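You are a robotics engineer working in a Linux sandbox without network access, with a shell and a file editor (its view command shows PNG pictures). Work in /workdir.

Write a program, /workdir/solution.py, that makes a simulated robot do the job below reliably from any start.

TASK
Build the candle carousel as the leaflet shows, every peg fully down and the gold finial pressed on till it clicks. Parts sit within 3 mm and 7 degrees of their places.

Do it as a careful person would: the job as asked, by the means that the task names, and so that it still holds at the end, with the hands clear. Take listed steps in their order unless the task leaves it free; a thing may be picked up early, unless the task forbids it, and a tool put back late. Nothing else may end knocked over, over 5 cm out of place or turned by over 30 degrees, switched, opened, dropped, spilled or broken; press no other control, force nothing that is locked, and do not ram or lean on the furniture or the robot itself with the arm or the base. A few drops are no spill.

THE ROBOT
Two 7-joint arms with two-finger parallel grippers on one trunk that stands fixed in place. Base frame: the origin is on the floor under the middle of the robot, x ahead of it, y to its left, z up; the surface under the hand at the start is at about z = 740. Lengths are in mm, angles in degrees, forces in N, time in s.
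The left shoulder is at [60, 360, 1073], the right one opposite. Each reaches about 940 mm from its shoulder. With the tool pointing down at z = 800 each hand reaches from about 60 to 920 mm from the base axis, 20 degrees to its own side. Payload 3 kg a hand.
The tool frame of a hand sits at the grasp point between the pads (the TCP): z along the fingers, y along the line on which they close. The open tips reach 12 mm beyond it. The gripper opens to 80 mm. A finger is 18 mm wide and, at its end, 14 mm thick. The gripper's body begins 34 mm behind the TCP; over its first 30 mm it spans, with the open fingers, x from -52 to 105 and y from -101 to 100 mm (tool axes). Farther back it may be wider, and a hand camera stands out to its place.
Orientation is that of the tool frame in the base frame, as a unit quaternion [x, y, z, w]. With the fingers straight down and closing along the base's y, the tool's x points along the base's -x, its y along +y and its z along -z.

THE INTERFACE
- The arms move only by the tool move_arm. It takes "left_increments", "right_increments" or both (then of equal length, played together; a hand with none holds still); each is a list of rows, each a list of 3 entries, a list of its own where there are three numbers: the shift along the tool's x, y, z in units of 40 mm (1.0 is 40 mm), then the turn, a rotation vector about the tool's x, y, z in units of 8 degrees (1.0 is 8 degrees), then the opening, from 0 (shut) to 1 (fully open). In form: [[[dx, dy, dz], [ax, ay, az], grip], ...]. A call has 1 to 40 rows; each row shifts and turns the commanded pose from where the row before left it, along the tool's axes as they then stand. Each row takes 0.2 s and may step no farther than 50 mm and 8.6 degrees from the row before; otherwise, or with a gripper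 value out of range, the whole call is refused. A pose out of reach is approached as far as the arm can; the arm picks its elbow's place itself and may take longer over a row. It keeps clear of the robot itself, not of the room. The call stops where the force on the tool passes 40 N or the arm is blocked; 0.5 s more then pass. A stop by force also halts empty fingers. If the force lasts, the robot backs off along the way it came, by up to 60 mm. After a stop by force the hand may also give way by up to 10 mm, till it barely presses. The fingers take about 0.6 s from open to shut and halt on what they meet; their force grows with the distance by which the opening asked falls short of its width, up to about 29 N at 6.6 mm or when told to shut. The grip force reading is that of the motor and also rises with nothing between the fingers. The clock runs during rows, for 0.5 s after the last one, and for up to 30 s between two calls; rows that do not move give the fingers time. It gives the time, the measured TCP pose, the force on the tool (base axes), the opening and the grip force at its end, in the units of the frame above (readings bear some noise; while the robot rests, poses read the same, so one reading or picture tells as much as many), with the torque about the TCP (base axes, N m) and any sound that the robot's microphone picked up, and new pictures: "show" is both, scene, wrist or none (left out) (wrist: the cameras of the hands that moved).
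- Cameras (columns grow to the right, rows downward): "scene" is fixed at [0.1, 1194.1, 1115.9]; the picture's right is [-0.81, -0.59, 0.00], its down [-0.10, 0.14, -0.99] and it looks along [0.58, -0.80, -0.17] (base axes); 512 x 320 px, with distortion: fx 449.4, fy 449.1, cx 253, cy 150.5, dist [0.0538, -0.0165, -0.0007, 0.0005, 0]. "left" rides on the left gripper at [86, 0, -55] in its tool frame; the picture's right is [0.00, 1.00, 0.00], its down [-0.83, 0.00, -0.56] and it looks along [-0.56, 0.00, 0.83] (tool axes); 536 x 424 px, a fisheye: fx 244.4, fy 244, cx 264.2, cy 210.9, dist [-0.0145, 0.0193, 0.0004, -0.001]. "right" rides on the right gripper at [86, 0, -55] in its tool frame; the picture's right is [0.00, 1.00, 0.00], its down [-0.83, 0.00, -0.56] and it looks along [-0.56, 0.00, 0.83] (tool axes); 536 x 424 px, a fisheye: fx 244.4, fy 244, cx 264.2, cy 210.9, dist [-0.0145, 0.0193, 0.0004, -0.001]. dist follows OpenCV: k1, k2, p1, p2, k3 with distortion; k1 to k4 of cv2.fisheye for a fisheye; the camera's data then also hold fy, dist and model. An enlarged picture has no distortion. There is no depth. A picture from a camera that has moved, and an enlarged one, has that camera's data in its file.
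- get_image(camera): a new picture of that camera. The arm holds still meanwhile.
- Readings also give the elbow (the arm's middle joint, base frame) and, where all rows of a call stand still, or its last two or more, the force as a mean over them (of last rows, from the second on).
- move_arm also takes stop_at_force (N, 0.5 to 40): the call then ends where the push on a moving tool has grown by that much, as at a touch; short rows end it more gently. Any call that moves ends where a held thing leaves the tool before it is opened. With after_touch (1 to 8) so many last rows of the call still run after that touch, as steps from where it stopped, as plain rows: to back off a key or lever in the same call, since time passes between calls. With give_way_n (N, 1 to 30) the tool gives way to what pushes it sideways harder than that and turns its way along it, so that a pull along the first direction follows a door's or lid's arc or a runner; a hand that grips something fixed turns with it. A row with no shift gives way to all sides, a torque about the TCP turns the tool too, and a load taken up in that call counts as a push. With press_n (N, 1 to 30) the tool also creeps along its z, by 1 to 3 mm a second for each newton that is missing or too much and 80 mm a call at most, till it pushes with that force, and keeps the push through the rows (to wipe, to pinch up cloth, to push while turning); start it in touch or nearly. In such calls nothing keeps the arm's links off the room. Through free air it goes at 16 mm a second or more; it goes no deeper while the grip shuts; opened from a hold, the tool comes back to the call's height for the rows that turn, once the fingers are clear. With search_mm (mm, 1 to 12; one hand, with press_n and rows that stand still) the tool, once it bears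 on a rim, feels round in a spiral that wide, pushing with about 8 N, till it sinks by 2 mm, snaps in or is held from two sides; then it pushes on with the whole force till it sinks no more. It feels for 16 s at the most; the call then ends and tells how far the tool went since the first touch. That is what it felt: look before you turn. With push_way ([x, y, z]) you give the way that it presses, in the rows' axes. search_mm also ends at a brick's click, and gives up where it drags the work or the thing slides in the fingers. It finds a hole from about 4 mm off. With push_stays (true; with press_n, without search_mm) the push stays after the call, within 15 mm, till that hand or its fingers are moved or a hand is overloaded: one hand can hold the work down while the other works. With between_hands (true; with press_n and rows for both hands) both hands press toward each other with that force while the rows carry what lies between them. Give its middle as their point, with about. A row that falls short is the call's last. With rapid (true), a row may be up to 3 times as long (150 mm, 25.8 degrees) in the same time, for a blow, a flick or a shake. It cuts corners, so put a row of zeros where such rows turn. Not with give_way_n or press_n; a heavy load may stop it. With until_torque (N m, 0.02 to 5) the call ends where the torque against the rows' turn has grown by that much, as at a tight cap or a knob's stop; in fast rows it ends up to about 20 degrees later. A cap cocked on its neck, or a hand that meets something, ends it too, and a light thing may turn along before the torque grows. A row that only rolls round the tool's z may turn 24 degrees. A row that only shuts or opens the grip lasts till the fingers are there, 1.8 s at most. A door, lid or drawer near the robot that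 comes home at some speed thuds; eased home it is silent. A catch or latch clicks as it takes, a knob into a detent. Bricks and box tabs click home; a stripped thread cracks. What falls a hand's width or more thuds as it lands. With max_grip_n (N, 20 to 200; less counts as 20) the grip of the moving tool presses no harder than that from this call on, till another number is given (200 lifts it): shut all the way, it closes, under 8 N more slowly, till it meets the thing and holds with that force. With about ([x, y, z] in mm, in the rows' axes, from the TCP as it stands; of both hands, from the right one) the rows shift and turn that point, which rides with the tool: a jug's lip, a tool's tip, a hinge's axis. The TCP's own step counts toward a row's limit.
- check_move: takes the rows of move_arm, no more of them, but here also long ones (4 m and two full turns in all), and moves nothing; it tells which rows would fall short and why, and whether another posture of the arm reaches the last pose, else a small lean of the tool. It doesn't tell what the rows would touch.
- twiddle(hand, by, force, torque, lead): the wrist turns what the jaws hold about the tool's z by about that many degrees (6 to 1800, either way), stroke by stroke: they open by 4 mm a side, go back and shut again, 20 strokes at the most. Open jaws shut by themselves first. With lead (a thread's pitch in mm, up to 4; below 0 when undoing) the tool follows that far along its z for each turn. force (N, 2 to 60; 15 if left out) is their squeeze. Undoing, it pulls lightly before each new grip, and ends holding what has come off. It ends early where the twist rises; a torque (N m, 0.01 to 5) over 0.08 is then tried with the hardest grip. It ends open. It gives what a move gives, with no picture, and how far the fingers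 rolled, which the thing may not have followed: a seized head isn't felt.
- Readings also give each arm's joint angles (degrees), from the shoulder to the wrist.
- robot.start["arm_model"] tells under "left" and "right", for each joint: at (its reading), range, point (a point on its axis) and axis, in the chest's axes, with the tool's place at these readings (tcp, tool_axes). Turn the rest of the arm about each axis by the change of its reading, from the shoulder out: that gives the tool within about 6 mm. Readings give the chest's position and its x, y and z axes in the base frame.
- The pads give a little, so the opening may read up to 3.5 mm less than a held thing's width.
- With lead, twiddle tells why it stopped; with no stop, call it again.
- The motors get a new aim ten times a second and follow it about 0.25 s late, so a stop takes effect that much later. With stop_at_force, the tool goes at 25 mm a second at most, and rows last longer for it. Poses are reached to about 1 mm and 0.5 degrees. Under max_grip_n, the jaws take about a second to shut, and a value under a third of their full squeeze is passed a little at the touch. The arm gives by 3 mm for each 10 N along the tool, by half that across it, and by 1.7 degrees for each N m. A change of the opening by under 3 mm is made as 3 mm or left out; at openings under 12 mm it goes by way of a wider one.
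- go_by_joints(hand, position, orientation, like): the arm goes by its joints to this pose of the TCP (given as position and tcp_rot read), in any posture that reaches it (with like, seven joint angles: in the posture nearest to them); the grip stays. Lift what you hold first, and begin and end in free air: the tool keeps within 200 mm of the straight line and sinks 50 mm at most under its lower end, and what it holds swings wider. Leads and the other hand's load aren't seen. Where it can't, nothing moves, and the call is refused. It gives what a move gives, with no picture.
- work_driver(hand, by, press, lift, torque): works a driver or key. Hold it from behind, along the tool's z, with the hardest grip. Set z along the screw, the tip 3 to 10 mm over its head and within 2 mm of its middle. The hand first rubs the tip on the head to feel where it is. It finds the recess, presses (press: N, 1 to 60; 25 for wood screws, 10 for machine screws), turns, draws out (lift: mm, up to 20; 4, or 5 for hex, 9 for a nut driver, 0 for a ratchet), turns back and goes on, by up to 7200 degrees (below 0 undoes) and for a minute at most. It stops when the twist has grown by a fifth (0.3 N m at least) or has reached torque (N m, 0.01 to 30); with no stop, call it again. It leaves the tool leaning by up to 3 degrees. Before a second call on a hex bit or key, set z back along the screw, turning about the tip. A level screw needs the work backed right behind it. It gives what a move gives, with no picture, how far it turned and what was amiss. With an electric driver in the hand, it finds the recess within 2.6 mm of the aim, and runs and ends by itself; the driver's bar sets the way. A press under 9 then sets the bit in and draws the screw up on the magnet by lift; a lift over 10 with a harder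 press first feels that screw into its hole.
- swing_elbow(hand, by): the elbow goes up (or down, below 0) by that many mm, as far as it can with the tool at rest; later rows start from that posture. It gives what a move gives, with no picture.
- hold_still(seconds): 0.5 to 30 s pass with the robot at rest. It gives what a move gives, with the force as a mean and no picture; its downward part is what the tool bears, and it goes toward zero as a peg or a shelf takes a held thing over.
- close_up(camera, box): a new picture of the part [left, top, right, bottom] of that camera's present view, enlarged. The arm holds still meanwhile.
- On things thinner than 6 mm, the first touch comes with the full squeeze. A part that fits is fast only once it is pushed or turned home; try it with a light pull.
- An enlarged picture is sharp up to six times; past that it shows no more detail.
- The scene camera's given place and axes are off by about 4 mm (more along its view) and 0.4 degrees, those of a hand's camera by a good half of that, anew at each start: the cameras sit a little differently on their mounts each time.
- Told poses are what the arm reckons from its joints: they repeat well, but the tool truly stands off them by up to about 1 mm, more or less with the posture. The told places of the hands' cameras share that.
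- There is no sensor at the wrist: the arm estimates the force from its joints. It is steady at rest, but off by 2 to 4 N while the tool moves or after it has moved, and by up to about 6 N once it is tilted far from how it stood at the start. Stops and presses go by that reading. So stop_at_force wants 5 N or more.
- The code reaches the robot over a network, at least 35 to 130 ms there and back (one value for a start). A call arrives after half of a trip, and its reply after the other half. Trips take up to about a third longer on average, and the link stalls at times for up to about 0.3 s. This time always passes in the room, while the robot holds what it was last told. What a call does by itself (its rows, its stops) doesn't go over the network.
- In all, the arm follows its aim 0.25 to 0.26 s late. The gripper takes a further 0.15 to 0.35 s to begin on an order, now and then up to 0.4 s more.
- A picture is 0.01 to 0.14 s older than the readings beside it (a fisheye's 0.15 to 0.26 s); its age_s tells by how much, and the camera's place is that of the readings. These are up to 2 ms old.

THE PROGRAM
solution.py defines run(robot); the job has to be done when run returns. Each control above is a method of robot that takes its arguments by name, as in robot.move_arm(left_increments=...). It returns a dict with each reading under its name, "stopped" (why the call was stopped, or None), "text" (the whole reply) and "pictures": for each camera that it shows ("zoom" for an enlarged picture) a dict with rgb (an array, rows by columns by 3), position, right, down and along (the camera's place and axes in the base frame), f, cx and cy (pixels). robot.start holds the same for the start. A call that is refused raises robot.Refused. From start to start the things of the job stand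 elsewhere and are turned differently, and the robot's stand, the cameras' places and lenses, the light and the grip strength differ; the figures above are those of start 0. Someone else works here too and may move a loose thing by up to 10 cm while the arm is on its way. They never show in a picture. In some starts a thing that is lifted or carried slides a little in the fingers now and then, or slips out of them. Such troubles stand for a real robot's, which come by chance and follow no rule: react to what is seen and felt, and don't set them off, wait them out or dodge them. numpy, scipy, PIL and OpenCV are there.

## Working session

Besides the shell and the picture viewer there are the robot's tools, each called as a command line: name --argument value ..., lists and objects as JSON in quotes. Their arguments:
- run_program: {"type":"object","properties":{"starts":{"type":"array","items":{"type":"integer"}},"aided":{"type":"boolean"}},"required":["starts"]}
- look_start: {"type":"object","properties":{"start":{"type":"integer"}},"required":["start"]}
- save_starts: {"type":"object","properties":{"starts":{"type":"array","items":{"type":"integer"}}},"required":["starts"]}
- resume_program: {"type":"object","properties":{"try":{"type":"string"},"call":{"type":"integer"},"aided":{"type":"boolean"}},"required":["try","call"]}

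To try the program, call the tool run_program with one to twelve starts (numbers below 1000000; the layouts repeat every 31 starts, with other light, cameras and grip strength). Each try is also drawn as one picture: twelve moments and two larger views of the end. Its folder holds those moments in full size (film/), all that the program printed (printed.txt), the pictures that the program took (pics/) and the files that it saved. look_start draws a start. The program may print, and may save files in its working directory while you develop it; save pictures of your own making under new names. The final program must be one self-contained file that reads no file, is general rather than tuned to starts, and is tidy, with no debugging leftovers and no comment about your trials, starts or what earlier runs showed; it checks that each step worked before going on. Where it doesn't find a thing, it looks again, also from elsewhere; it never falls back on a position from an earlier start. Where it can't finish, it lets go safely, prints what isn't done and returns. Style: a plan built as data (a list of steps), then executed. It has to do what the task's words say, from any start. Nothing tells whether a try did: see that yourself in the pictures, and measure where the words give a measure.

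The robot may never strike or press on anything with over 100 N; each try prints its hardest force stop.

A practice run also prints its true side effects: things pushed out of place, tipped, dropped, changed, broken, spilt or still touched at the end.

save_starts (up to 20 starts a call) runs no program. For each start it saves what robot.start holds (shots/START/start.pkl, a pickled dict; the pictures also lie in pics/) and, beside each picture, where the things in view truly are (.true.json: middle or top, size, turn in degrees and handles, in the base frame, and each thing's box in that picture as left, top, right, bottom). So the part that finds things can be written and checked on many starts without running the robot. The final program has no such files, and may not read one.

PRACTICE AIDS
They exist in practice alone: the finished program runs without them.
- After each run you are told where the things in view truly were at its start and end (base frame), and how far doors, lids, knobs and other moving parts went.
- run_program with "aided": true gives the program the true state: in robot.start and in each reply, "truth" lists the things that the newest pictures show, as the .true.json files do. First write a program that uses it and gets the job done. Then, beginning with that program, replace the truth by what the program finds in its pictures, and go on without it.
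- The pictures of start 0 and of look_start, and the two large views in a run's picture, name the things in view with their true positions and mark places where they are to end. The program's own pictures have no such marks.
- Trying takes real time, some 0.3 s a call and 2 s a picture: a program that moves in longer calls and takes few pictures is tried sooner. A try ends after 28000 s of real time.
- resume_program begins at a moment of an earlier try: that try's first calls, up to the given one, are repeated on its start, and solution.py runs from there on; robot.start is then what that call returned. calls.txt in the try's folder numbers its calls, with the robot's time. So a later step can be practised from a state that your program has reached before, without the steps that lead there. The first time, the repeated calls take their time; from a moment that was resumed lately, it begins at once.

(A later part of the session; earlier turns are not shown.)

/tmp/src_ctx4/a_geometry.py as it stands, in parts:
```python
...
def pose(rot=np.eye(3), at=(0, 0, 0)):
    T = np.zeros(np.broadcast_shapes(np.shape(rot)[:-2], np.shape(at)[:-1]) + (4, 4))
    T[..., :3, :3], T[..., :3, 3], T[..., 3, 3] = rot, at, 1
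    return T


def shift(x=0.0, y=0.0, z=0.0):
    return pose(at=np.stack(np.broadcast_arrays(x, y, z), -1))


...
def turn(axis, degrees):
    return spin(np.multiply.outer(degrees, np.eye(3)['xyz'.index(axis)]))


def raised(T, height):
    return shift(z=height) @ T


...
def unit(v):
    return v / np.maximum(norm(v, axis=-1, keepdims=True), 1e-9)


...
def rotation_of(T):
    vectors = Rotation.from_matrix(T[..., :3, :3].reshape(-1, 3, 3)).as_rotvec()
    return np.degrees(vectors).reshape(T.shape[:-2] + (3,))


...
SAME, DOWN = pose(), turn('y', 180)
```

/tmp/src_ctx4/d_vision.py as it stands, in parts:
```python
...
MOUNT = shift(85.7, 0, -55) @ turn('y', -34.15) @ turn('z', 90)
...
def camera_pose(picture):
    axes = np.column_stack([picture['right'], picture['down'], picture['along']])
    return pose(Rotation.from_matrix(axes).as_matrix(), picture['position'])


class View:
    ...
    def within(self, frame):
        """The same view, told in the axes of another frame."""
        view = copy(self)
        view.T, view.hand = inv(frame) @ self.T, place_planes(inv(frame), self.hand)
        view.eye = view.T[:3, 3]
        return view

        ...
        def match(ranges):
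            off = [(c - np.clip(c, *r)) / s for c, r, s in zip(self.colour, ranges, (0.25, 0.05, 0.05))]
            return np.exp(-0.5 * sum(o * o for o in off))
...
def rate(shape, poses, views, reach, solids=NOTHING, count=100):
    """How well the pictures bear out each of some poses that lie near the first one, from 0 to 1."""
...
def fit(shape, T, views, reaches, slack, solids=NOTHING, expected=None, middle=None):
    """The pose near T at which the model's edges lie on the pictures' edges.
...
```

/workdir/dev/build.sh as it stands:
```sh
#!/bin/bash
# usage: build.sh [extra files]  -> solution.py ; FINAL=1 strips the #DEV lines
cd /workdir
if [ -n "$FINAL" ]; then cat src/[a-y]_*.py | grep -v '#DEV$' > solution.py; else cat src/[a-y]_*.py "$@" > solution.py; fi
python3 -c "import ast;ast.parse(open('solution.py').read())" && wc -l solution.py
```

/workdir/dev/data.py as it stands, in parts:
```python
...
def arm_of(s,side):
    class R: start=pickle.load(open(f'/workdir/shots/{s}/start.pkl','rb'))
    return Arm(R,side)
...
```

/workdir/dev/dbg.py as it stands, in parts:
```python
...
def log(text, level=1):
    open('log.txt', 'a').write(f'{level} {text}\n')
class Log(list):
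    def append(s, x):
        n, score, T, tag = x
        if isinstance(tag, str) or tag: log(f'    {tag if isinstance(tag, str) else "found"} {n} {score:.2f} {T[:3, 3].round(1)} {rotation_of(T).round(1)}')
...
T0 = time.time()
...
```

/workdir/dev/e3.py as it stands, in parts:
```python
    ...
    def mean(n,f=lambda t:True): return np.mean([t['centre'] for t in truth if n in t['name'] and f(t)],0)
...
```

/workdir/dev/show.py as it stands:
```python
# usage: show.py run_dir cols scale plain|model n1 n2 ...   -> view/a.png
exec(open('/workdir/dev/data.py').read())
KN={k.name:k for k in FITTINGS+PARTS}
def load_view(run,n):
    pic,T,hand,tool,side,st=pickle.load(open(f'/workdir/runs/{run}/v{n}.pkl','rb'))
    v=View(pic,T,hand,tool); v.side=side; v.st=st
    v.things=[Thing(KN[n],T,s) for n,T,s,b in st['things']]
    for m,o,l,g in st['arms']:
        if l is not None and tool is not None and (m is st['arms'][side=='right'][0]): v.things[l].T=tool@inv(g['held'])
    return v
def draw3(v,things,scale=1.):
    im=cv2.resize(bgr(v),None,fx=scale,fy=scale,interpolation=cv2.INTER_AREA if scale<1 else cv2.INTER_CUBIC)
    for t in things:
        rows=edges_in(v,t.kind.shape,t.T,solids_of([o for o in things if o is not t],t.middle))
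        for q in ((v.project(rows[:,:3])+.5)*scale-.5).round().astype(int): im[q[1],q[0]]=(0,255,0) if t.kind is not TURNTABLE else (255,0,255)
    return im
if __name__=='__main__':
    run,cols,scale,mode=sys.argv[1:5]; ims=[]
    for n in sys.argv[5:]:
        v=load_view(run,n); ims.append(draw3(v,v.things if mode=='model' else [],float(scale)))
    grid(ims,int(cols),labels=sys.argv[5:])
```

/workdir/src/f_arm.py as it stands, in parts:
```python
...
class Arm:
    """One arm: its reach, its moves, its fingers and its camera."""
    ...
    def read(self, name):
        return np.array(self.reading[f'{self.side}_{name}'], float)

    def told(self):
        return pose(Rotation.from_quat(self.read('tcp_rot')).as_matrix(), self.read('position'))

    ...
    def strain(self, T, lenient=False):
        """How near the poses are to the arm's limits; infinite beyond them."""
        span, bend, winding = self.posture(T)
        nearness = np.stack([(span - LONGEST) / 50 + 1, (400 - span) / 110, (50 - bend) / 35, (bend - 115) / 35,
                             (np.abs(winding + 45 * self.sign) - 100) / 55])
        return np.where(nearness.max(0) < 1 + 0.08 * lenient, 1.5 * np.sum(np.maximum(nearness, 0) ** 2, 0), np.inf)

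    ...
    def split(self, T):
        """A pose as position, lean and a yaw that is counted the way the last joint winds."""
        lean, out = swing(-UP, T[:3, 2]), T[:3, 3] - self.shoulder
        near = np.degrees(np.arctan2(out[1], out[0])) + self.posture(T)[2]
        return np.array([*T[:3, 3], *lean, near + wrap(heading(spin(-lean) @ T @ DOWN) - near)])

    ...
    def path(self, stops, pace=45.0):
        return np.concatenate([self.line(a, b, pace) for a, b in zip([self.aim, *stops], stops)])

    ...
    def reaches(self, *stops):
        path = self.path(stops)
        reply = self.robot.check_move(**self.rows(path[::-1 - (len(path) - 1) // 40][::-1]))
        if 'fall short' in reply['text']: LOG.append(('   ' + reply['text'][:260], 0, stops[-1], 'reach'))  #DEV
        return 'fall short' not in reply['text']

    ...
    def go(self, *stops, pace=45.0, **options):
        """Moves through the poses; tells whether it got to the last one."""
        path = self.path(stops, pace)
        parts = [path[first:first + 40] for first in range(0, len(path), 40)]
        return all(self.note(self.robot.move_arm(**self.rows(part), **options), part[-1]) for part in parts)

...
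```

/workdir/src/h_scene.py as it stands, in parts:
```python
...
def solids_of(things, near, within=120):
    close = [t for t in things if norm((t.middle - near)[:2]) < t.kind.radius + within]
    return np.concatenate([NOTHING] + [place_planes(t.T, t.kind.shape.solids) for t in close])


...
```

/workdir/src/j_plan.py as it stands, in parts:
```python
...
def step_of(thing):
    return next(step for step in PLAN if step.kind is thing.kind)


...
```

View /workdir/view/a.png

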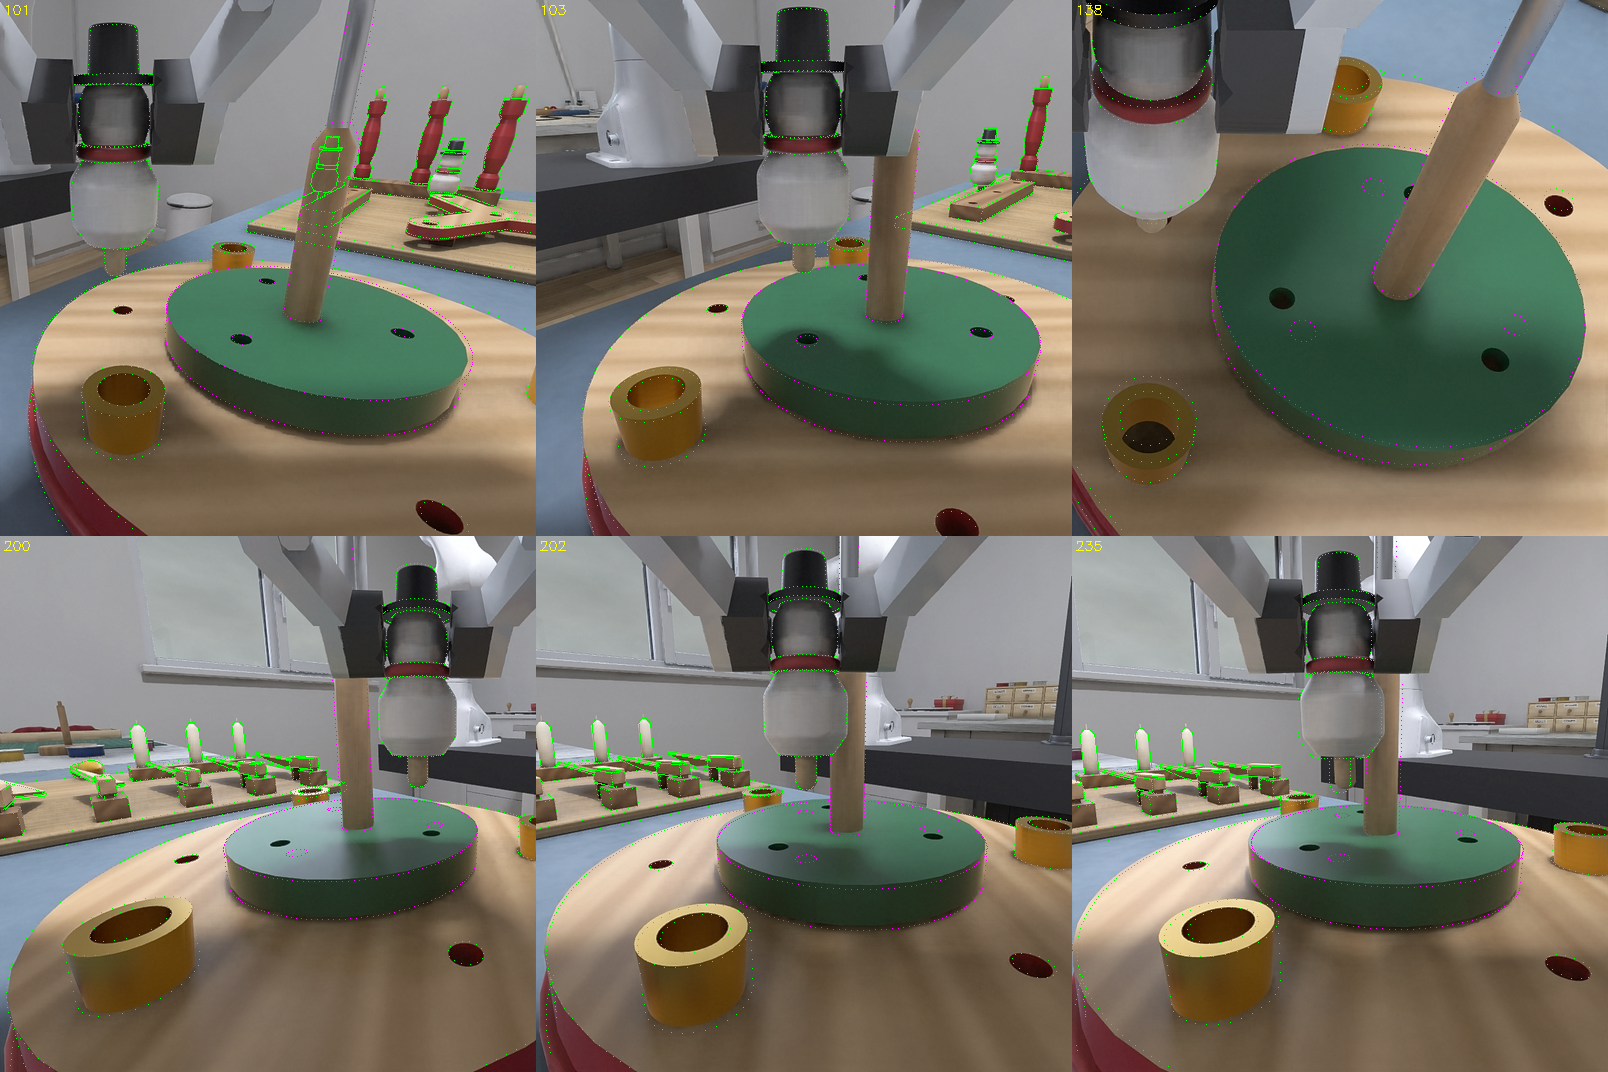

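```bash
cd /workdir && cat dev/data.py | head -60; cat > dev/t_depth.py <<'EOF'
exec(open('/workdir/dev/show.py').read().split("if __name__")[0])
np.set_printoptions(precision=2, suppress=True, linewidth=200)
run=sys.argv[1]
vs=[load_view(run,n) for n in sys.argv[2:]]
for v in vs:
    th=[t for t in v.things if t.state=='held'][0]
    w=v.within(v.tool); T0=inv(v.tool)@th.T; g=inv(T0)[:3,3]
    for slack in ((3,3,3,5,5,5),(3,0.1,3,1,5,1)):
        T=fit(th.kind.shape,T0,[w],(1.5,1,.6,.4,.3,.3,.2,.2),slack,middle=g)
        print(th.kind.name,'tip shift',(v.tool@T)[:3,3]-th.T[:3,3],'rot',rotation_of(v.tool@T@inv(th.T)),'score',rate(th.kind.shape,T[None],[w],0.4,count=300).round(2), 'sight',unit(th.T[:3,3]-v.eye))
step=step_of(th)
for group in [[v] for v in vs]+[vs]:
    v=group[0]; base=[t for t in v.things if t.kind is step.base][0]
    for slack in ((3,3,3,.2,.2,3),(3,3,3,2,2,3)):
        T=fit(base.kind.shape,base.T,group,(2,1.5,1,.6,.4,.3,.3,.2,.2),slack,solids_of([t for t in v.things if t is not base and t.state!='held'],base.middle))
        print(len(group),base.kind.name,T[:3,3],rotation_of(T@inv(base.T)),rate(base.kind.shape,T[None],group,0.4,count=300).round(2))
EOF
python3 dev/t_depth.py 020_start25 101 103; cat runs/020_start25/printed.txt | tail -30
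```

```text
exec(open('/workdir/dev/lib.py').read())
STARTS=[2,6,10,11,13,18,19,21,23,27,28,29]
def arm_of(s,side):
    class R: start=pickle.load(open(f'/workdir/shots/{s}/start.pkl','rb'))
    return Arm(R,side)
def scan_of(s): return pickle.load(open(f'/workdir/runs/011_start{s}/scan.pkl','rb'))
def seen(a,pic,w):
    a.reading=dict(a.reading); a.reading[a.side+'_width']=w; return a.seen(pic)
def truth_of(s):
    out={}
    for c in ('scene','left','right'):
        for t in json.load(open(f'/workdir/shots/{s}/pics/000_{c}.true.json'))['things']: out[t['name'],tuple(t['centre'])]=t
    return list(out.values())
def sheets_of(s,mounts=None,pitch=.6):
    d=scan_of(s); out={}; A={k:arm_of(s,k) for k in ('left','right')}
    for k,a in A.items():
        if mounts: a.mount=mounts[s,k]
        out['over',k]=mosaic(seen(a,*d[k,'over']),[],np.array([700,a.sign*150,748.]),450,1.5)
    for n in ('left','right','plinth'):
        c,raw,tiles,w,k=d[n]; a=A[k]
        out[n]=mosaic(seen(a,raw,w),[seen(a,t,w) for t in tiles],c,250 if n!='plinth' else 150,pitch)
    return out
def bgr(v,g=.8): return (255*np.clip(v.rgb[...,::-1]/255,0,1)**g).astype(np.uint8)
SH={n:globals()[n+'_shape']() for n in 'plinth turntable snowman pillar candle canopy hub finial vane left_tray right_tray leaflet'.split()}
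def true_poses(s):
    tr=truth_of(s); out=[]
    g=lambda n:[t for t in tr if t['name'].endswith(n)]
    t=g('plinth')[0]; out.append(('plinth',shift(*t['centre'][:2],740)@turn('z',t['yaw']+90)))
    t=g('canopy')[0]; R=turn('z',t['yaw']+90); C=shift(*t['centre'][:2],756)@R@shift(-17); out.append(('canopy',C))
    out.append(('left_tray',C@shift(-5,52,-16)))
    for t in g('pillar'): out.append(('pillar',shift(*t['centre'])@shift(z=-52)))
    for n,h in (('snowman',30),('turntable',70),('hub',16.5)):
        for t in g(n):
            if t['tilt']==0: out.append((n,shift(*t['centre'])@turn('z',t['yaw']+(90 if n=='turntable' else 0))@shift(z=-h)))
    V=[shift(*t['centre'])@turn('z',t['yaw'])@turn('y',3)@shift(-50,0,-2) for t in g('vane') if t['tilt']<5]
    out+=[('vane',T) for T in V]
    return out
def draw2(v,things,scale=1.):
    im=cv2.resize(bgr(v),None,fx=scale,fy=scale,interpolation=cv2.INTER_AREA if scale<1 else cv2.INTER_CUBIC)
    for t in things:
        rows=edges_in(v,t.kind.shape,t.T,solids_of([o for o in things if o is not t],t.middle))
        for q in ((v.project(rows[:,:3])+.5)*scale-.5).round().astype(int): im[q[1],q[0]]=(0,255,0) if t.kind is not TURNTABLE else (255,0,255)
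    return im
STARTS=[0,1,2,4,6,10,11,18,21,23,27,29]
def views_of(s):
    d=pickle.load(open(f'/workdir/runs/012_start{s}/scan.pkl','rb'))
    return [View(*v) for v in d['over']],[View(*v) for v in d['sheets']]
snowman tip shift [-0.26 -0.11  0.2 ] rot [0.75 0.92 0.04] score [0.5] sight [-0.61  0.7  -0.37]
snowman tip shift [-0.3  -0.16  0.2 ] rot [0.64 1.09 0.09] score [0.51] sight [-0.61  0.7  -0.37]
snowman tip shift [-0.21 -0.34  0.18] rot [ 0.64  1.21 -0.  ] score [0.45] sight [-0.61  0.7  -0.37]
snowman tip shift [-0.2  -0.34  0.18] rot [0.66 1.2  0.02] score [0.45] sight [-0.61  0.7  -0.37]
1 turntable [635.27  72.71 746.76] [-0.07  0.09 -0.08] [0.7]
1 turntable [635.27  72.69 746.77] [-0.09  0.09 -0.07] [0.7]
1 turntable [635.85  71.86 748.1 ] [-0.1  -0.07 -0.16] [0.73]
1 turntable [635.87  71.83 748.11] [-0.12 -0.09 -0.15] [0.74]
2 turntable [635.28  72.66 746.79] [-0.09  0.08 -0.07] [0.61]
2 turntable [635.28  72.64 746.8 ] [-0.1   0.09 -0.06] [0.6]
the snowman has shifted in the fingers.
a snowman is not where it was.
the snowman did not go in.
the snowman did not go in.
a part slipped out of the left hand.
the snowman did not go in.
the snowman did not go in.
the snowman did not go in.
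the right hand cannot reach its place.
the snowman has shifted in the fingers.
the snowman did not go in.
built 1 real 2499
```

```bash
cd /workdir && for r in 019_start3 019_start10 019_start11 020_start3 020_start16 020_start28; do echo == $r; grep -E '^1     down' runs/$r/log.txt | awk '{printf "%s(%s,%s)%s ", substr($5,1,4), $3, $4, $6} END {print ""}' | cut -c1-1500; done
```

```text
== 019_start3
[(turntable,-1.34)0.7 [-0.(snowman,-1.59)0.4 [(snowman,-1.03)1.3 [(snowman,8.22)0.4 [1.1(snowman,7.82)0. [0.7(snowman,7.92)1.3 [-0.(snowman,7.92)1.5 [-1.(snowman,7.62)0.1 [-1.(snowman,7.42)-1. [(snowman,7.32)0.7 [-0.(snowman,-1.26)-0.1 [-0.(pillar,-0.70)-0.3 [-0.(pillar,-1.36)0.2 [-0.(pillar,-0.65)-0.1 [-0.(candle,-0.17)-0.1 [(candle,-0.25)0.2 [(candle,-0.95)0.5 [-0.(canopy,-1.14)0.4 [(hub,0.44)0.8 [1.3(finial,9.43)0.4 [(finial,9.47)1. [0.(finial,9.24)0.2 [-0.(finial,10.06)-0.4 [(finial,9.77)1.1 [(finial,9.82)0.8 [(finial,9.70)0.4 
== 019_start10
[(turntable,-1.42)0.6 [-0.(snowman,0.07)0.3 [-0.(snowman,-1.58)0.2 [(snowman,0.25)0.3 [(pillar,-0.54)0.6 [-0.(pillar,-1.17)-0.7 [(pillar,-1.00)1.1 [(candle,-0.81)1. [-0.(candle,-0.27)0.2 [0.6(candle,3.94)0.4 [0.9(candle,3.84)0.3 [0.9(candle,4.04)0.3 [-0.(candle,3.84)1.1 [-1.(candle,3.84)0.8 [-1.(candle,3.74)-1.3 [(candle,3.74)0.7 [0.4(candle,3.21)0.2 [0.6(candle,3.11)0.2 [1.3(candle,3.21)0.6 [-0.(candle,3.41)1.5 [-1.(candle,3.31)0.1 [-0.(candle,3.21)-1.2 [(candle,3.11)0. [(candle,-0.03)0.7 [(canopy,-1.27)0.5 [(hub,-1.79)0.2 [0.7(finial,1.75)0.1 [(vane,-0.17)0.4 
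== 019_start11
[0.4(turntable,0.15)0.2 [(snowman,-0.29)0.4 [-0.(snowman,-0.51)-0.2 [(snowman,0.06)1.1 [(pillar,0.08)0.4 [(pillar,0.38)0.6 
== 020_start3
turn(0,0)-1.44 snow(0,0)-0.78 snow(0,0)8.71 snow(1.4,0)8.51 snow(-1.4,0)8.61 snow(0.7,1.2)8.41 snow(-0.7,-1.2)8.41 snow(-0.7,1.2)8.71 snow(0.7,-1.2)8.61 snow(2.8,0)8.31 snow(-2.8,0)8.61 snow(0,0)7.65 snow(1.4,0)-1.35 snow(0,0)-0.88 pill(0,0)-0.99 pill(0,0)-0.85 pill(0,0)-0.40 cand(0,0)-0.52 cand(0,0)1.37 cand(0,0)-0.41 cand(0,0)0.82 cand(0,0)44.50 cand(1.4,0)51.20 cand(-1.4,0)51.20 cand(0.7,1.2)51.60 cand(-0.7,-1.2)51.30 cand(-0.7,1.2)51.30 cand(0.7,-1.2)51.30 cand(2.8,0)51.30 cand(-2.8,0)51.30 cand(0,0)42.28 cand(1.4,0)48.78 cand(-1.4,0)50.58 cand(0.7,1.2)51.08 cand(-0.7,-1.2)50.88 cand(-0.7,1.2)50.88 cand(0.7,-1.2)50.78 cand(2.8,0)51.08 cand(-2.8,0)51.08 cand(0,0)0.16 
== 020_start16
turn(0,0)-1.00 snow(0,0)-0.74 snow(0,0)-1.03 snow(0,0)-1.34 pill(0,0)0.28 pill(0,0)0.19 pill(0,0)0.46 cand(0,0)-0.21 cand(0,0)0.59 cand(0,0)3.41 cand(0,0)-0.37 cand(0,0)-0.08 
== 020_start28
```

```bash
cd /workdir && grep -E '^[12]' runs/020_start3/log.txt | grep -v found | awk '/set_in \[.snowman/{n++} n==2' | head -75 | cut -c1-170
```

```text
1 CP 129 set_in ['snowman'] [651. 113. 764.] tilt 31 blind 0.0 real 337
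2   #131 t176.3 l n14 [680.7  91.5 839.5] F[-0.8 -1.1 -0.5] w18.4 q[ -15   56   42   84   -6   62 -112]   
2   #132 picture
2   #133 t177.7 l n4 [652.5 116.5 839.7] F[ 0.8 -0.9 -1.9] w18.4    
2   #134 picture
1     grip w18.4 snowman 0.37 [ 0.3  0.1 -0.1] [ 0.3 -0.3 -1.3]
1     base turntable 0.41 [-0.5 -1.9 -0.4] [-0.   0.2  2.5]
2   #135 t179.4 l n3 [651.1 115.2 822.4] F[ 1.6 -0.9 -1.7] w18.4    
2   #136 t180.8 l n4 [651.  115.5 822.2] F[ 1.5 -0.9 -2. ] w18.4    
2   #137 t182.6 l n10 [651.1 115.5 817.7] F[ 1.1 -0.3 -0.8] w18.4  {'stop_at_force': 8} stopped in row 6 (left hand): the force on the tool changed  
2   #138 t184.0 l n7 [651.6 115.6 817.5] F[ 0.5 -1.  -0.5] w18.4  {'stop_at_force': 8} stopped in row 4 (left hand): the force on the tool changed  
1     down 0 0  snowman 8.71 [0.2 0.3 8.7] [0. 0. 0.]
2   #139 t185.3 l n4 [651.6 115.7 820.8] F[ 0.3 -0.8 -1.5] w18.4    
2   #140 t186.9 l n10 [651.7 115.7 817.4] F[1.4 0.6 0.4] w18.4  {'stop_at_force': 8} stopped in row 5 (left hand): the force on the tool changed  
2   #141 t188.2 l n7 [652.2 116.  817.3] F[ 2.   0.7 -0.5] w18.4  {'stop_at_force': 8} stopped in row 4 (left hand): the force on the tool changed  
1     down 1.4 0  snowman 8.51 [0.8 0.7 8.5] [0. 0. 0.]
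2   #142 t189.6 l n4 [650.5 114.4 821.7] F[ 1.2 -0.9 -2. ] w18.4    
2   #143 t191.3 l n10 [650.7 114.3 817.4] F[ 1.9 -0.9 -0.3] w18.4  {'stop_at_force': 8} stopped in row 6 (left hand): the force on the tool changed  
2   #144 t192.8 l n7 [650.8 114.5 817.4] F[ 1.4 -0.9 -0.6] w18.4  {'stop_at_force': 8} stopped in row 4 (left hand): the force on the tool changed  
1     down -1.4 0  snowman 8.61 [-0.6 -0.8  8.6] [0. 0. 0.]
2   #145 t194.1 l n4 [650.4 116.1 820.7] F[ 0.9 -0.5 -2.2] w18.4    
2   #146 t195.9 l n10 [650.4 116.1 817.3] F[ 1.1  0.1 -0.6] w18.4  {'stop_at_force': 8} stopped in row 7 (left hand): the force on the tool changed  
2   #147 t197.2 l n7 [650.6 116.3 817.2] F[ 1.5  0.4 -0.3] w18.4  {'stop_at_force': 8} stopped in row 4 (left hand): the force on the tool changed  
1     down 0.7 1.2  snowman 8.41 [-0.8  1.   8.4] [0. 0. 0.]
2   #148 t198.6 l n4 [651.7 114.1 820.9] F[ 0.   2.  -2.5] w18.4    
2   #149 t200.4 l n9 [651.8 114.2 817.2] F[ 0.2  0.4 -0.7] w18.4  {'stop_at_force': 8} stopped in row 6 (left hand): the force on the tool changed  
2   #150 t201.8 l n7 [651.9 114.4 817.2] F[ 0.5 -0.4 -0.5] w18.4  {'stop_at_force': 8} stopped in row 4 (left hand): the force on the tool changed  
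1     down -0.7 -1.2  snowman 8.41 [ 0.5 -0.9  8.4] [0. 0. 0.]
2   #151 t203.1 l n4 [649.3 115.4 820.6] F[ 1.4 -0.8 -1.4] w18.4    
2   #152 t204.8 l n9 [649.4 115.6 817.5] F[ 0.1 -0.7 -0.5] w18.4  {'stop_at_force': 8} stopped in row 6 (left hand): the force on the tool changed  
2   #153 t206.1 l n7 [649.7 115.7 817.5] F[ 0.5 -0.1 -0.8] w18.4  {'stop_at_force': 8} stopped in row 4 (left hand): the force on the tool changed  
1     down -0.7 1.2  snowman 8.71 [-1.7  0.4  8.7] [0. 0. 0.]
2   #154 t207.5 l n4 [652.2 114.5 820.9] F[ 1.2 -0.6 -0.6] w18.4    
2   #155 t209.3 l n10 [652.8 114.9 817.4] F[ 0.7 -1.4  0.1] w18.4  {'stop_at_force': 8} stopped in row 6 (left hand): the force on the tool changed  
2   #156 t210.8 l n7 [652.9 115.  817.4] F[ 0.5 -2.  -0.2] w18.4  {'stop_at_force': 8} stopped in row 4 (left hand): the force on the tool changed  
1     down 0.7 -1.2  snowman 8.61 [ 1.5 -0.3  8.6] [0. 0. 0.]
2   #157 t212.1 l n4 [653.  116.4 820.7] F[ 0.4 -0.8 -0.7] w18.4    
2   #158 t214.0 l n10 [653.1 116.4 817.1] F[-0.6  0.7 -0.4] w18.4  {'stop_at_force': 8} stopped in row 7 (left hand): the force on the tool changed  
2   #159 t215.4 l n7 [653.2 116.5 817.1] F[ 0.5  0.5 -0.4] w18.4  {'stop_at_force': 8} stopped in row 4 (left hand): the force on the tool changed  
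1     down 2.8 0  snowman 8.31 [1.8 1.2 8.3] [0. 0. 0.]
2   #160 t216.7 l n4 [649.3 113.6 820.7] F[ 0.7 -1.3 -0.8] w18.4    
2   #161 t218.3 l n9 [649.4 113.4 817.5] F[ 0.  -1.2  0.1] w18.4  {'stop_at_force': 8} stopped in row 5 (left hand): the force on the tool changed  
2   #162 t219.6 l n7 [649.9 113.7 817.4] F[ 0.8 -1.2  0.2] w18.4  {'stop_at_force': 8} stopped in row 4 (left hand): the force on the tool changed  
1     down -2.8 0  snowman 8.61 [-1.5 -1.6  8.6] [0. 0. 0.]
2   #163 t221.0 l n4 [649.3 113.4 846.8] F[-1.1 -0.1 -2.3] w18.4    
2   #164 t222.4 l n4 [680.5  91.9 838. ] F[ 0.3 -0.9 -3.5] w18.4    
2   #165 picture
2   #166 t223.8 l n4 [650.6 115.1 838.6] F[ 1.8 -1.8 -2.2] w18.4    
2   #167 picture
1     grip w18.4 snowman 0.36 [ 4.1 -2.3 -0.1] [-3.  -1.9 -2.1]
1     base turntable 0.48 [ 0.5 -0.   0.1] [-0.   0.1  0.8]
2   #168 t225.6 l n3 [652.3 117.9 822.1] F[ 2.5 -0.8 -0.8] w18.4    
2   #169 t227.0 l n4 [652.2 117.9 822.1] F[ 2.6 -0.7 -0.7] w18.4    
2   #170 t229.0 l n10 [652.5 118.1 817. ] F[ 1.7 -0.6  0. ] w18.4  {'stop_at_force': 8} stopped in row 7 (left hand): the force on the tool changed  
2   #171 t230.3 l n7 [652.6 118.2 817. ] F[ 1.9 -0.6 -0.6] w18.4  {'stop_at_force': 8} stopped in row 4 (left hand): the force on the tool changed  
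1     down 0 0  snowman 7.65 [-0.2  0.5  7.6] [0. 0. 0.]
2   #172 t231.7 l n4 [653.4 118.1 821.1] F[ 0.9  0.3 -1.3] w18.4    
2   #173 t234.0 l n9 [653.6 118.1 808. ] F[ 2.2 -0.4 -1.1] w18.4  {'stop_at_force': 8}  
1     down 1.4 0  snowman -1.35 [ 0.8  0.4 -1.4] [0. 0. 0.]
2   #174 picture
1     grip w18.4 snowman 0.45 [0.4 0.1 0. ] [ 0.1 -0.4  0.2]
2   #175 t235.8 l n5 [655.1 117.4 808.2] F[ 1.8 -1.4 -1. ] w18.4    
2   #176 t236.7 l n1 [655.2 117.5 808.1] F[ 2.3 -0.7 -0.6] w28.1    
2   #177 t238.3 l n5 [654.9 117.2 843.5] F[ 0.8  0.  -0.9] w28.1    
2   #178 picture
1     seated snowman 0.58 [-0.1  0.4  0.2] [-1.   0.9 -0. ]
1 CP 178 fetch ['snowman']  real 488
2   #180 t246.0 l n32 [883.2 303.  834. ] F[-3.7  0.8  1. ] w39.2 q[ 29  70 -34  61 -18  42  90]   
2   #181 picture
2   #182 t247.4 l n4 [851.2 323.7 833.9] F[-1.1  0.9  1.3] w39.2    
2   #183 picture
1     review snowman 0.60 [862.7 345.6 748.8] [ 1.7 -0.9  7.6]
2   #185 t252.5 l n19 [821.7 334.9 833.7] F[ 1.1 -2.9  0.7] w39.2 q[-26  54  31  90  38  23  81]   
2   #186 picture
2   #187 t253.9 l n4 [852.3 356.4 833.2] F[ 1.9 -1.4  1.1] w39.2    
```

```bash
cd /workdir && python3 dev/t_depth.py 020_start3 132 134; python3 dev/t_depth.py 020_start3 165 167; python3 dev/show.py 020_start3 3 1.0 model 132 134 165 167 174 178
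```

```text
snowman tip shift [-0.62 -0.69 -0.41] rot [ 0.13 -0.48 -0.05] score [0.37] sight [-0.62 -0.67 -0.41]
snowman tip shift [-0.63 -0.71 -0.41] rot [ 0.24 -0.43 -0.69] score [0.37] sight [-0.62 -0.67 -0.41]
snowman tip shift [-0.49 -0.62 -0.4 ] rot [ 0.18 -0.54 -0.04] score [0.42] sight [-0.61 -0.67 -0.41]
snowman tip shift [-0.47 -0.61 -0.4 ] rot [ 0.3  -0.52 -0.53] score [0.41] sight [-0.61 -0.67 -0.41]
1 turntable [637.3   83.69 749.37] [-0.01  0.11  1.78] [0.56]
1 turntable [637.25  83.67 749.35] [-0.01  0.16  1.78] [0.55]
1 turntable [637.25  84.25 748.42] [-0.02  0.11  1.6 ] [0.4]
1 turntable [637.21  84.21 748.4 ] [-0.04  0.15  1.61] [0.4]
2 turntable [637.23  84.21 748.4 ] [-0.01  0.16  1.66] [0.36]
2 turntable [637.19  84.16 748.38] [-0.02  0.22  1.66] [0.37]
snowman tip shift [-4.19 -1.43  0.15] rot [-0.48  3.95 -0.05] score [0.35] sight [-0.57 -0.71 -0.42]
snowman tip shift [-2.31 -2.49  0.08] rot [-1.71  1.81 -0.04] score [0.25] sight [-0.57 -0.71 -0.42]
snowman tip shift [-3.82 -1.49  0.18] rot [-0.45  3.49 -0.04] score [0.39] sight [-0.57 -0.71 -0.42]
snowman tip shift [-1.84 -2.17  0.  ] rot [-1.05  1.03 -0.05] score [0.28] sight [-0.57 -0.71 -0.42]
1 turntable [637.61  84.1  748.63] [-0.02  0.16 -0.8 ] [0.57]
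1 turntable [637.54  84.06 748.6 ] [-0.03  0.22 -0.78] [0.56]
1 turntable [637.93  84.14 748.44] [-0.09  0.1  -0.99] [0.38]
1 turntable [637.89  84.08 748.42] [-0.14  0.13 -0.97] [0.37]
2 turntable [637.83  84.2  748.64] [ 0.01  0.08 -0.74] [0.45]
2 turntable [637.81  84.19 748.62] [-0.03  0.13 -0.74] [0.45]
```

View /workdir/view/a.png

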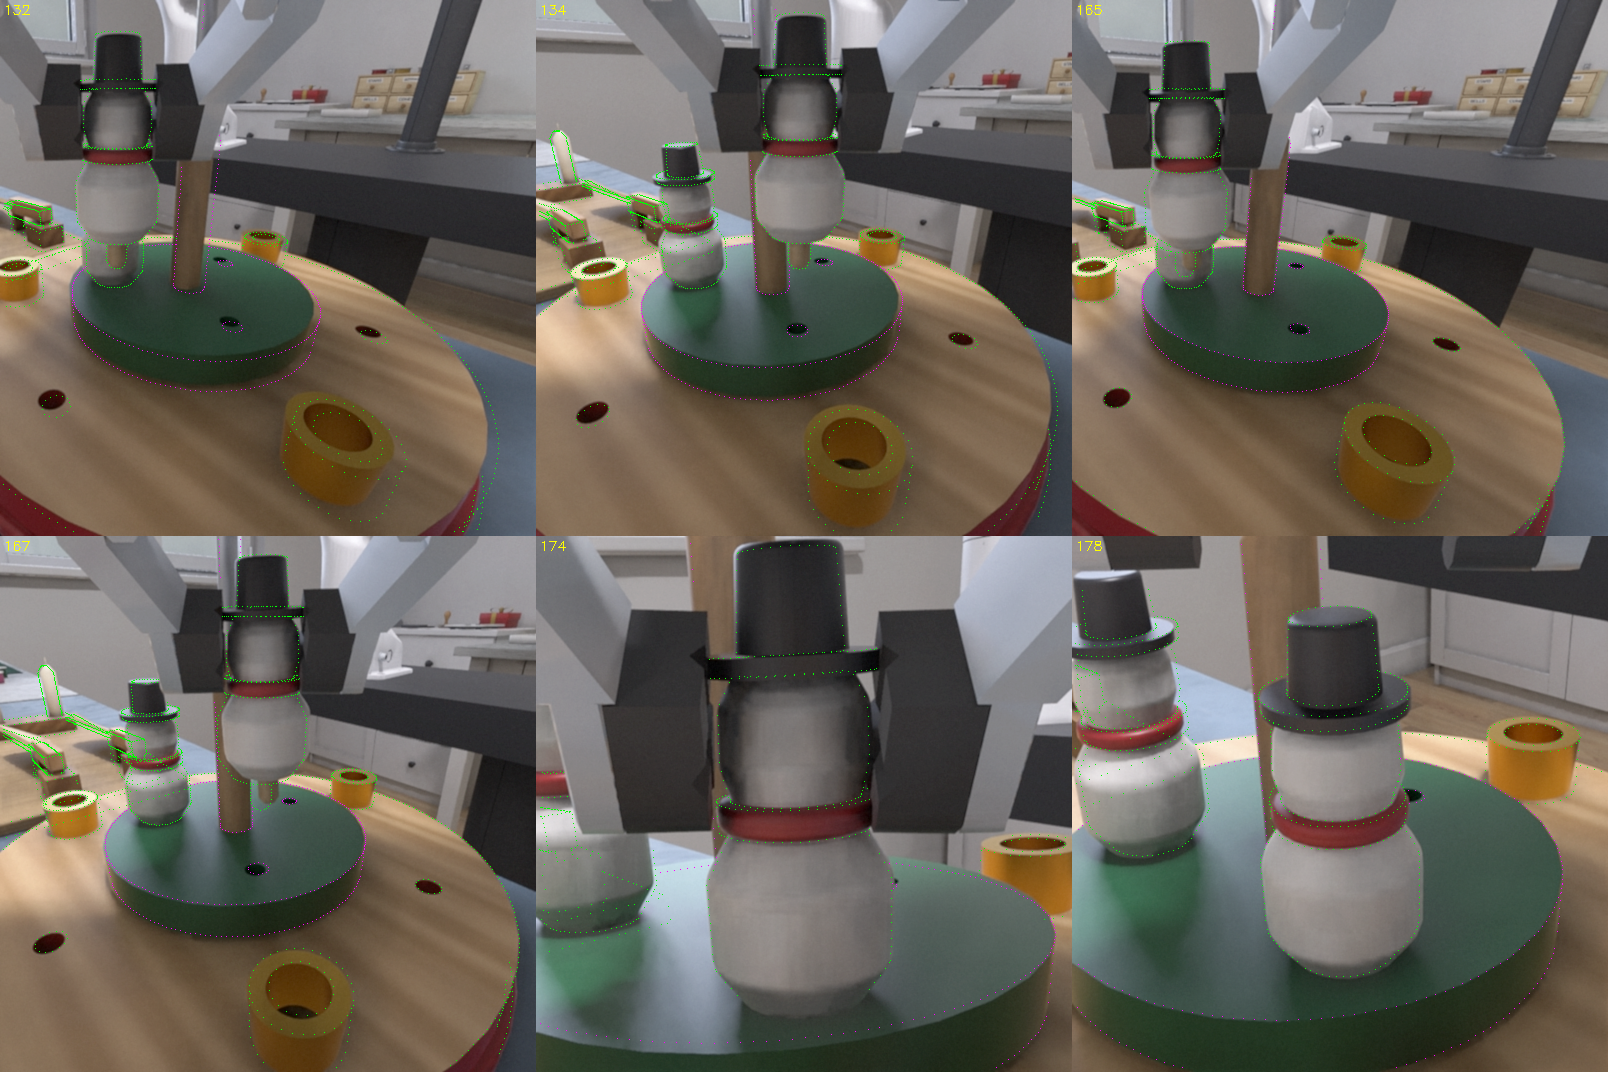

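```bash
cd /workdir && cat > dev/t_settle.py <<'EOF'
exec(open('/workdir/dev/show.py').read().split("if __name__")[0])
import re,os
np.set_printoptions(precision=2, suppress=True, linewidth=200)
for run in sys.argv[1:]:
    L=[l for l in open(f'runs/{run}/log.txt') if l.startswith('2')]
    out=[]
    for a,b in zip(L,L[1:]):
        m=re.match(r'2\s+#(\d+) t\S+ . n(\d+) \[([^\]]*)\]',a); p=re.match(r'2\s+#(\d+) picture',b)
        if m and p and os.path.exists(f'runs/{run}/v{p[1]}.pkl'):
            v=pickle.load(open(f'runs/{run}/v{p[1]}.pkl','rb'))
            out.append((int(p[1]),int(m[2]),v[3][:3,3]-np.array(m[3].split(),float),v[0].get('age_s')))
    for o in out[:45]: print(run,*o)
EOF
python3 dev/t_settle.py 020_start3
```

```text
020_start3 3 1 [0.34 0.41 0.25] 0.213
020_start3 8 1 [ 0.4   0.86 -0.28] 0.214
020_start3 49 13 [0.23 0.37 0.63] 0.235
020_start3 51 4 [0.12 0.41 0.7 ] 0.228
020_start3 61 19 [0.44 0.09 0.58] 0.214
020_start3 63 4 [0.31 0.27 0.43] 0.23
020_start3 70 3 [0.32 0.17 0.71] 0.218
020_start3 73 18 [0.02 0.3  0.71] 0.219
020_start3 75 4 [0.21 0.2  0.83] 0.216
020_start3 79 11 [0.21 0.09 0.78] 0.22
020_start3 82 5 [0.1  0.21 0.56] 0.222
020_start3 85 17 [ 0.1  -0.25  0.9 ] 0.229
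020_start3 87 4 [ 0.49 -0.05  0.85] 0.212
020_start3 90 15 [0.16 0.2  1.13] 0.214
020_start3 92 4 [0.29 0.02 0.47] 0.211
020_start3 99 3 [0.44 0.28 0.85] 0.221
020_start3 102 27 [-0.25  0.56  0.59] 0.21
020_start3 104 4 [0.05 0.25 0.62] 0.217
020_start3 108 10 [-0.19  0.31  0.66] 0.233
020_start3 111 5 [-0.19  0.22  0.77] 0.233
020_start3 114 26 [0.39 0.21 0.9 ] 0.205
020_start3 116 4 [0.58 0.2  0.8 ] 0.234
020_start3 119 15 [ 0.48 -0.19  0.98] 0.223
020_start3 121 4 [0.1  0.31 0.82] 0.229
020_start3 129 3 [0.38 0.3  0.91] 0.213
020_start3 132 14 [ 0.06 -0.22  1.05] 0.205
020_start3 134 4 [-0.2   0.27  0.56] 0.211
020_start3 165 4 [-0.07  0.13  0.68] 0.218
020_start3 167 4 [-0.05  0.34  0.49] 0.224
020_start3 174 9 [-0.18 -0.15  0.44] 0.205
020_start3 178 5 [0.17 0.09 0.62] 0.228
020_start3 181 32 [0.22 0.66 1.03] 0.21
020_start3 183 4 [0.26 0.63 0.72] 0.203
020_start3 186 19 [0.3 0.2 0.5] 0.214
020_start3 188 4 [0.19 0.17 0.52] 0.207
020_start3 191 19 [0.2  0.45 0.65] 0.231
020_start3 193 4 [0.07 0.67 1.05] 0.214
020_start3 200 3 [0.38 0.67 0.93] 0.217
020_start3 203 24 [0.65 0.1  0.98] 0.224
020_start3 205 5 [0.55 0.21 0.61] 0.231
020_start3 209 10 [0.49 0.11 1.08] 0.21
020_start3 212 5 [ 0.48 -0.02  0.64] 0.223
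020_start3 215 19 [0.07 0.04 0.34] 0.223
020_start3 217 4 [-0.04  0.33  0.66] 0.206
020_start3 224 3 [0.29 0.23 0.76] 0.22
```

```bash
cd /workdir && cat > dev/t_settle.py <<'EOF'
exec(open('/workdir/dev/show.py').read().split("if __name__")[0])
import re,os
np.set_printoptions(precision=2, suppress=True, linewidth=200)
for s in (0,3,10,16,25,28):
    st=pickle.load(open(f'shots/{s}/start.pkl','rb'))
    for side in ('left','right'):
        a=arm_of(s,side); M=inv(a.told())@camera_pose(st['pictures'][side]); print(s,side,M[:3,3],rotation_of(inv(MOUNT)@M))
for run in sys.argv[1:]:
    L=[l for l in open(f'runs/{run}/log.txt') if l.startswith('2')]
    out={'l':[],'r':[]}
    for a,b in zip(L,L[1:]):
        m=re.match(r'2\s+#(\d+) t\S+ (.) n(\d+) \[([^\]]*)\]',a); p=re.match(r'2\s+#(\d+) picture',b)
        if m and p and os.path.exists(f'runs/{run}/v{p[1]}.pkl'):
            v=pickle.load(open(f'runs/{run}/v{p[1]}.pkl','rb')); d=v[3][:3,3]-np.array(m[4].split(),float)
            if v[4][0]==m[2]: out[m[2]].append([*d,*(d@v[3][:3,:3]),int(m[3])>12])
    for k,o in out.items():
        o=np.array(o)
        if len(o):
          for long in (0,1):
            q=o[o[:,6]==long]; print(run,k,long,len(q),'world',q[:,:3].mean(0),q[:,:3].std(0),'tool',q[:,3:6].mean(0),q[:,3:6].std(0))
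EOF
python3 dev/t_settle.py 020_start3 020_start16 020_start25 019_start10
```

```text
0 left [ 86.1    0.57 -55.3 ] [0.01 0.04 0.03]
0 right [ 86.     0.07 -54.6 ] [-0.   -0.01  0.01]
3 left [ 85.51   0.47 -55.63] [-0.14  0.   -0.04]
3 right [ 85.5    0.91 -54.2 ] [-0.13 -0.04 -0.07]
10 left [ 85.3   -0.03 -55.5 ] [ 0.03 -0.04  0.04]
10 right [ 85.1   0.5 -54.6] [ 0.02 -0.02 -0.  ]
16 left [ 85.3    0.27 -55.2 ] [-0.08 -0.05  0.09]
16 right [ 85.6   0.5 -54.6] [-0.05  0.04  0.05]
25 left [ 85.5   0.3 -55.3] [-0.02 -0.01 -0.  ]
25 right [ 85.7    0.47 -54.7 ] [ 0.03 -0.02 -0.  ]
28 left [ 86.2   0.1 -55.3] [-0.06  0.   -0.12]
28 right [ 85.8    0.27 -54.5 ] [-0.07 -0.07 -0.08]
020_start3 l 0 44 world [0.17 0.24 0.68] [0.21 0.18 0.17] tool [-0.19  0.08 -0.56] [0.41 0.27 0.21]
020_start3 l 1 18 world [0.2  0.17 0.75] [0.2  0.26 0.22] tool [-0.33  0.11 -0.57] [0.46 0.27 0.24]
020_start3 r 0 67 world [ 0.17  0.8  -0.38] [0.19 0.16 0.15] tool [-0.3  -0.    0.37] [0.48 0.63 0.2 ]
020_start3 r 1 20 world [ 0.14  0.74 -0.34] [0.18 0.18 0.15] tool [-0.22 -0.09  0.38] [0.47 0.56 0.18]
020_start16 l 0 54 world [-0.08  0.19  0.39] [0.2  0.2  0.15] tool [-0.17 -0.19 -0.34] [0.23 0.24 0.13]
020_start16 l 1 14 world [-0.04  0.27  0.46] [0.18 0.19 0.16] tool [-0.12 -0.18 -0.42] [0.26 0.26 0.14]
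020_start16 r 0 9 world [ 0.01  0.57 -0.4 ] [0.22 0.17 0.22] tool [-0.04  0.12  0.4 ] [0.27 0.56 0.21]
020_start16 r 1 3 world [-0.08  0.61 -0.36] [0.16 0.16 0.12] tool [-0.07 -0.31  0.39] [0.23 0.52 0.08]
020_start25 l 0 26 world [0.07 0.21 0.54] [0.22 0.24 0.18] tool [-0.25  0.02 -0.34] [0.39 0.27 0.29]
020_start25 l 1 6 world [-0.07  0.13  0.45] [0.19 0.24 0.14] tool [-0.32  0.05 -0.33] [0.24 0.21 0.15]
020_start25 r 0 42 world [-0.05  0.76 -0.32] [0.23 0.21 0.22] tool [-0.31  0.05  0.6 ] [0.35 0.37 0.32]
020_start25 r 1 11 world [ 0.09  0.85 -0.24] [0.23 0.19 0.23] tool [-0.33 -0.03  0.64] [0.41 0.38 0.32]
019_start10 l 0 58 world [0.22 0.11 0.72] [0.18 0.2  0.22] tool [-0.13  0.13 -0.68] [0.33 0.21 0.24]
019_start10 l 1 17 world [0.2  0.04 0.76] [0.17 0.2  0.3 ] tool [-0.04  0.04 -0.71] [0.33 0.24 0.32]
019_start10 r 0 69 world [ 0.49  0.67 -0.43] [0.17 0.19 0.19] tool [-0.22  0.2   0.48] [0.42 0.66 0.18]
019_start10 r 1 29 world [ 0.42  0.69 -0.38] [0.23 0.2  0.21] tool [-0.16  0.15  0.46] [0.45 0.63 0.26]
```

```bash
cd /workdir && cat > dev/x2.py <<'EOF'


def run(robot):
    rng = np.random.default_rng(1); arms = [Arm(robot, 'left'), Arm(robot, 'right')]
    out = {}
    rep = robot.get_image(camera='left'); print([k for k in rep])
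    for arm in arms[::-1]: arm.go(raised(arm.aim, 100), arm.home)
    for arm in arms:
        for i in range(7):
            while True:
                T = shift(rng.uniform(580, 700), rng.uniform(-30, 100) * arm.sign, 980) @ turn('z', rng.uniform(-180, 180)) @ turn('y', rng.choice([0, 15, 30])) @ DOWN
                if arm.strain(T) < 2 and arm.reaches(raised(T, 30), T): break
            def at(h): return raised(T, h)
            def miss(): return (arm.told() - T)[:2, 3]
            def trim(g):
                arm.aim = pose(at=[*(g * (arm.told() - arm.aim)[:2, 3]), 0]) @ arm.aim
            for name in 'ABCDE':
                arm.go(pose(at=[*rng.normal(size=2) * 20, 25]) @ T); arm.go(at(22), at(22), at(22), pace=30)
                if name == 'A':
                    arm.go(at(22), at(22), at(3), pace=24); arm.go(at(3), at(3), at(3), at(3)); ok = arm.go(at(0), pace=1.6, stop_at_force=5)
                if name == 'B':
                    arm.go(at(9), pace=3); trim(1); arm.go(at(4), pace=1.2); trim(1); ok = arm.go(at(0), pace=1.2, stop_at_force=4)
                if name == 'C':
                    arm.go(at(9), pace=3); trim(.4); arm.go(at(4), pace=1.2); trim(.4); ok = arm.go(at(0), pace=1.2, stop_at_force=4)
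                if name == 'D':
                    arm.go(at(14), pace=4); ok = arm.go(at(0), pace=1.2, stop_at_force=5)
                if name == 'E':
                    arm.go(*[pose(at=[r * np.cos(k * 2.1), r * np.sin(k * 2.1), 4]) @ T for k, r in enumerate((0, 2, 1.6, 1.3, 1, .8, .6, .4, .2, 0))], pace=24); ok = arm.go(at(0), pace=1.2, stop_at_force=5)
                out.setdefault(name, []).append([*miss(), ok])
        arm.go(raised(arm.aim, 100), arm.home)
    for k, v in out.items():
        v = np.array(v); print(k, 'rms', np.sqrt((v[:, :2] ** 2).sum(1).mean()).round(2), norm(v[:, :2], axis=1).round(1), 'stops', (v[:, 2] == 0).sum())
EOF
dev/build.sh dev/x2.py
```

```text
2005 solution.py
```

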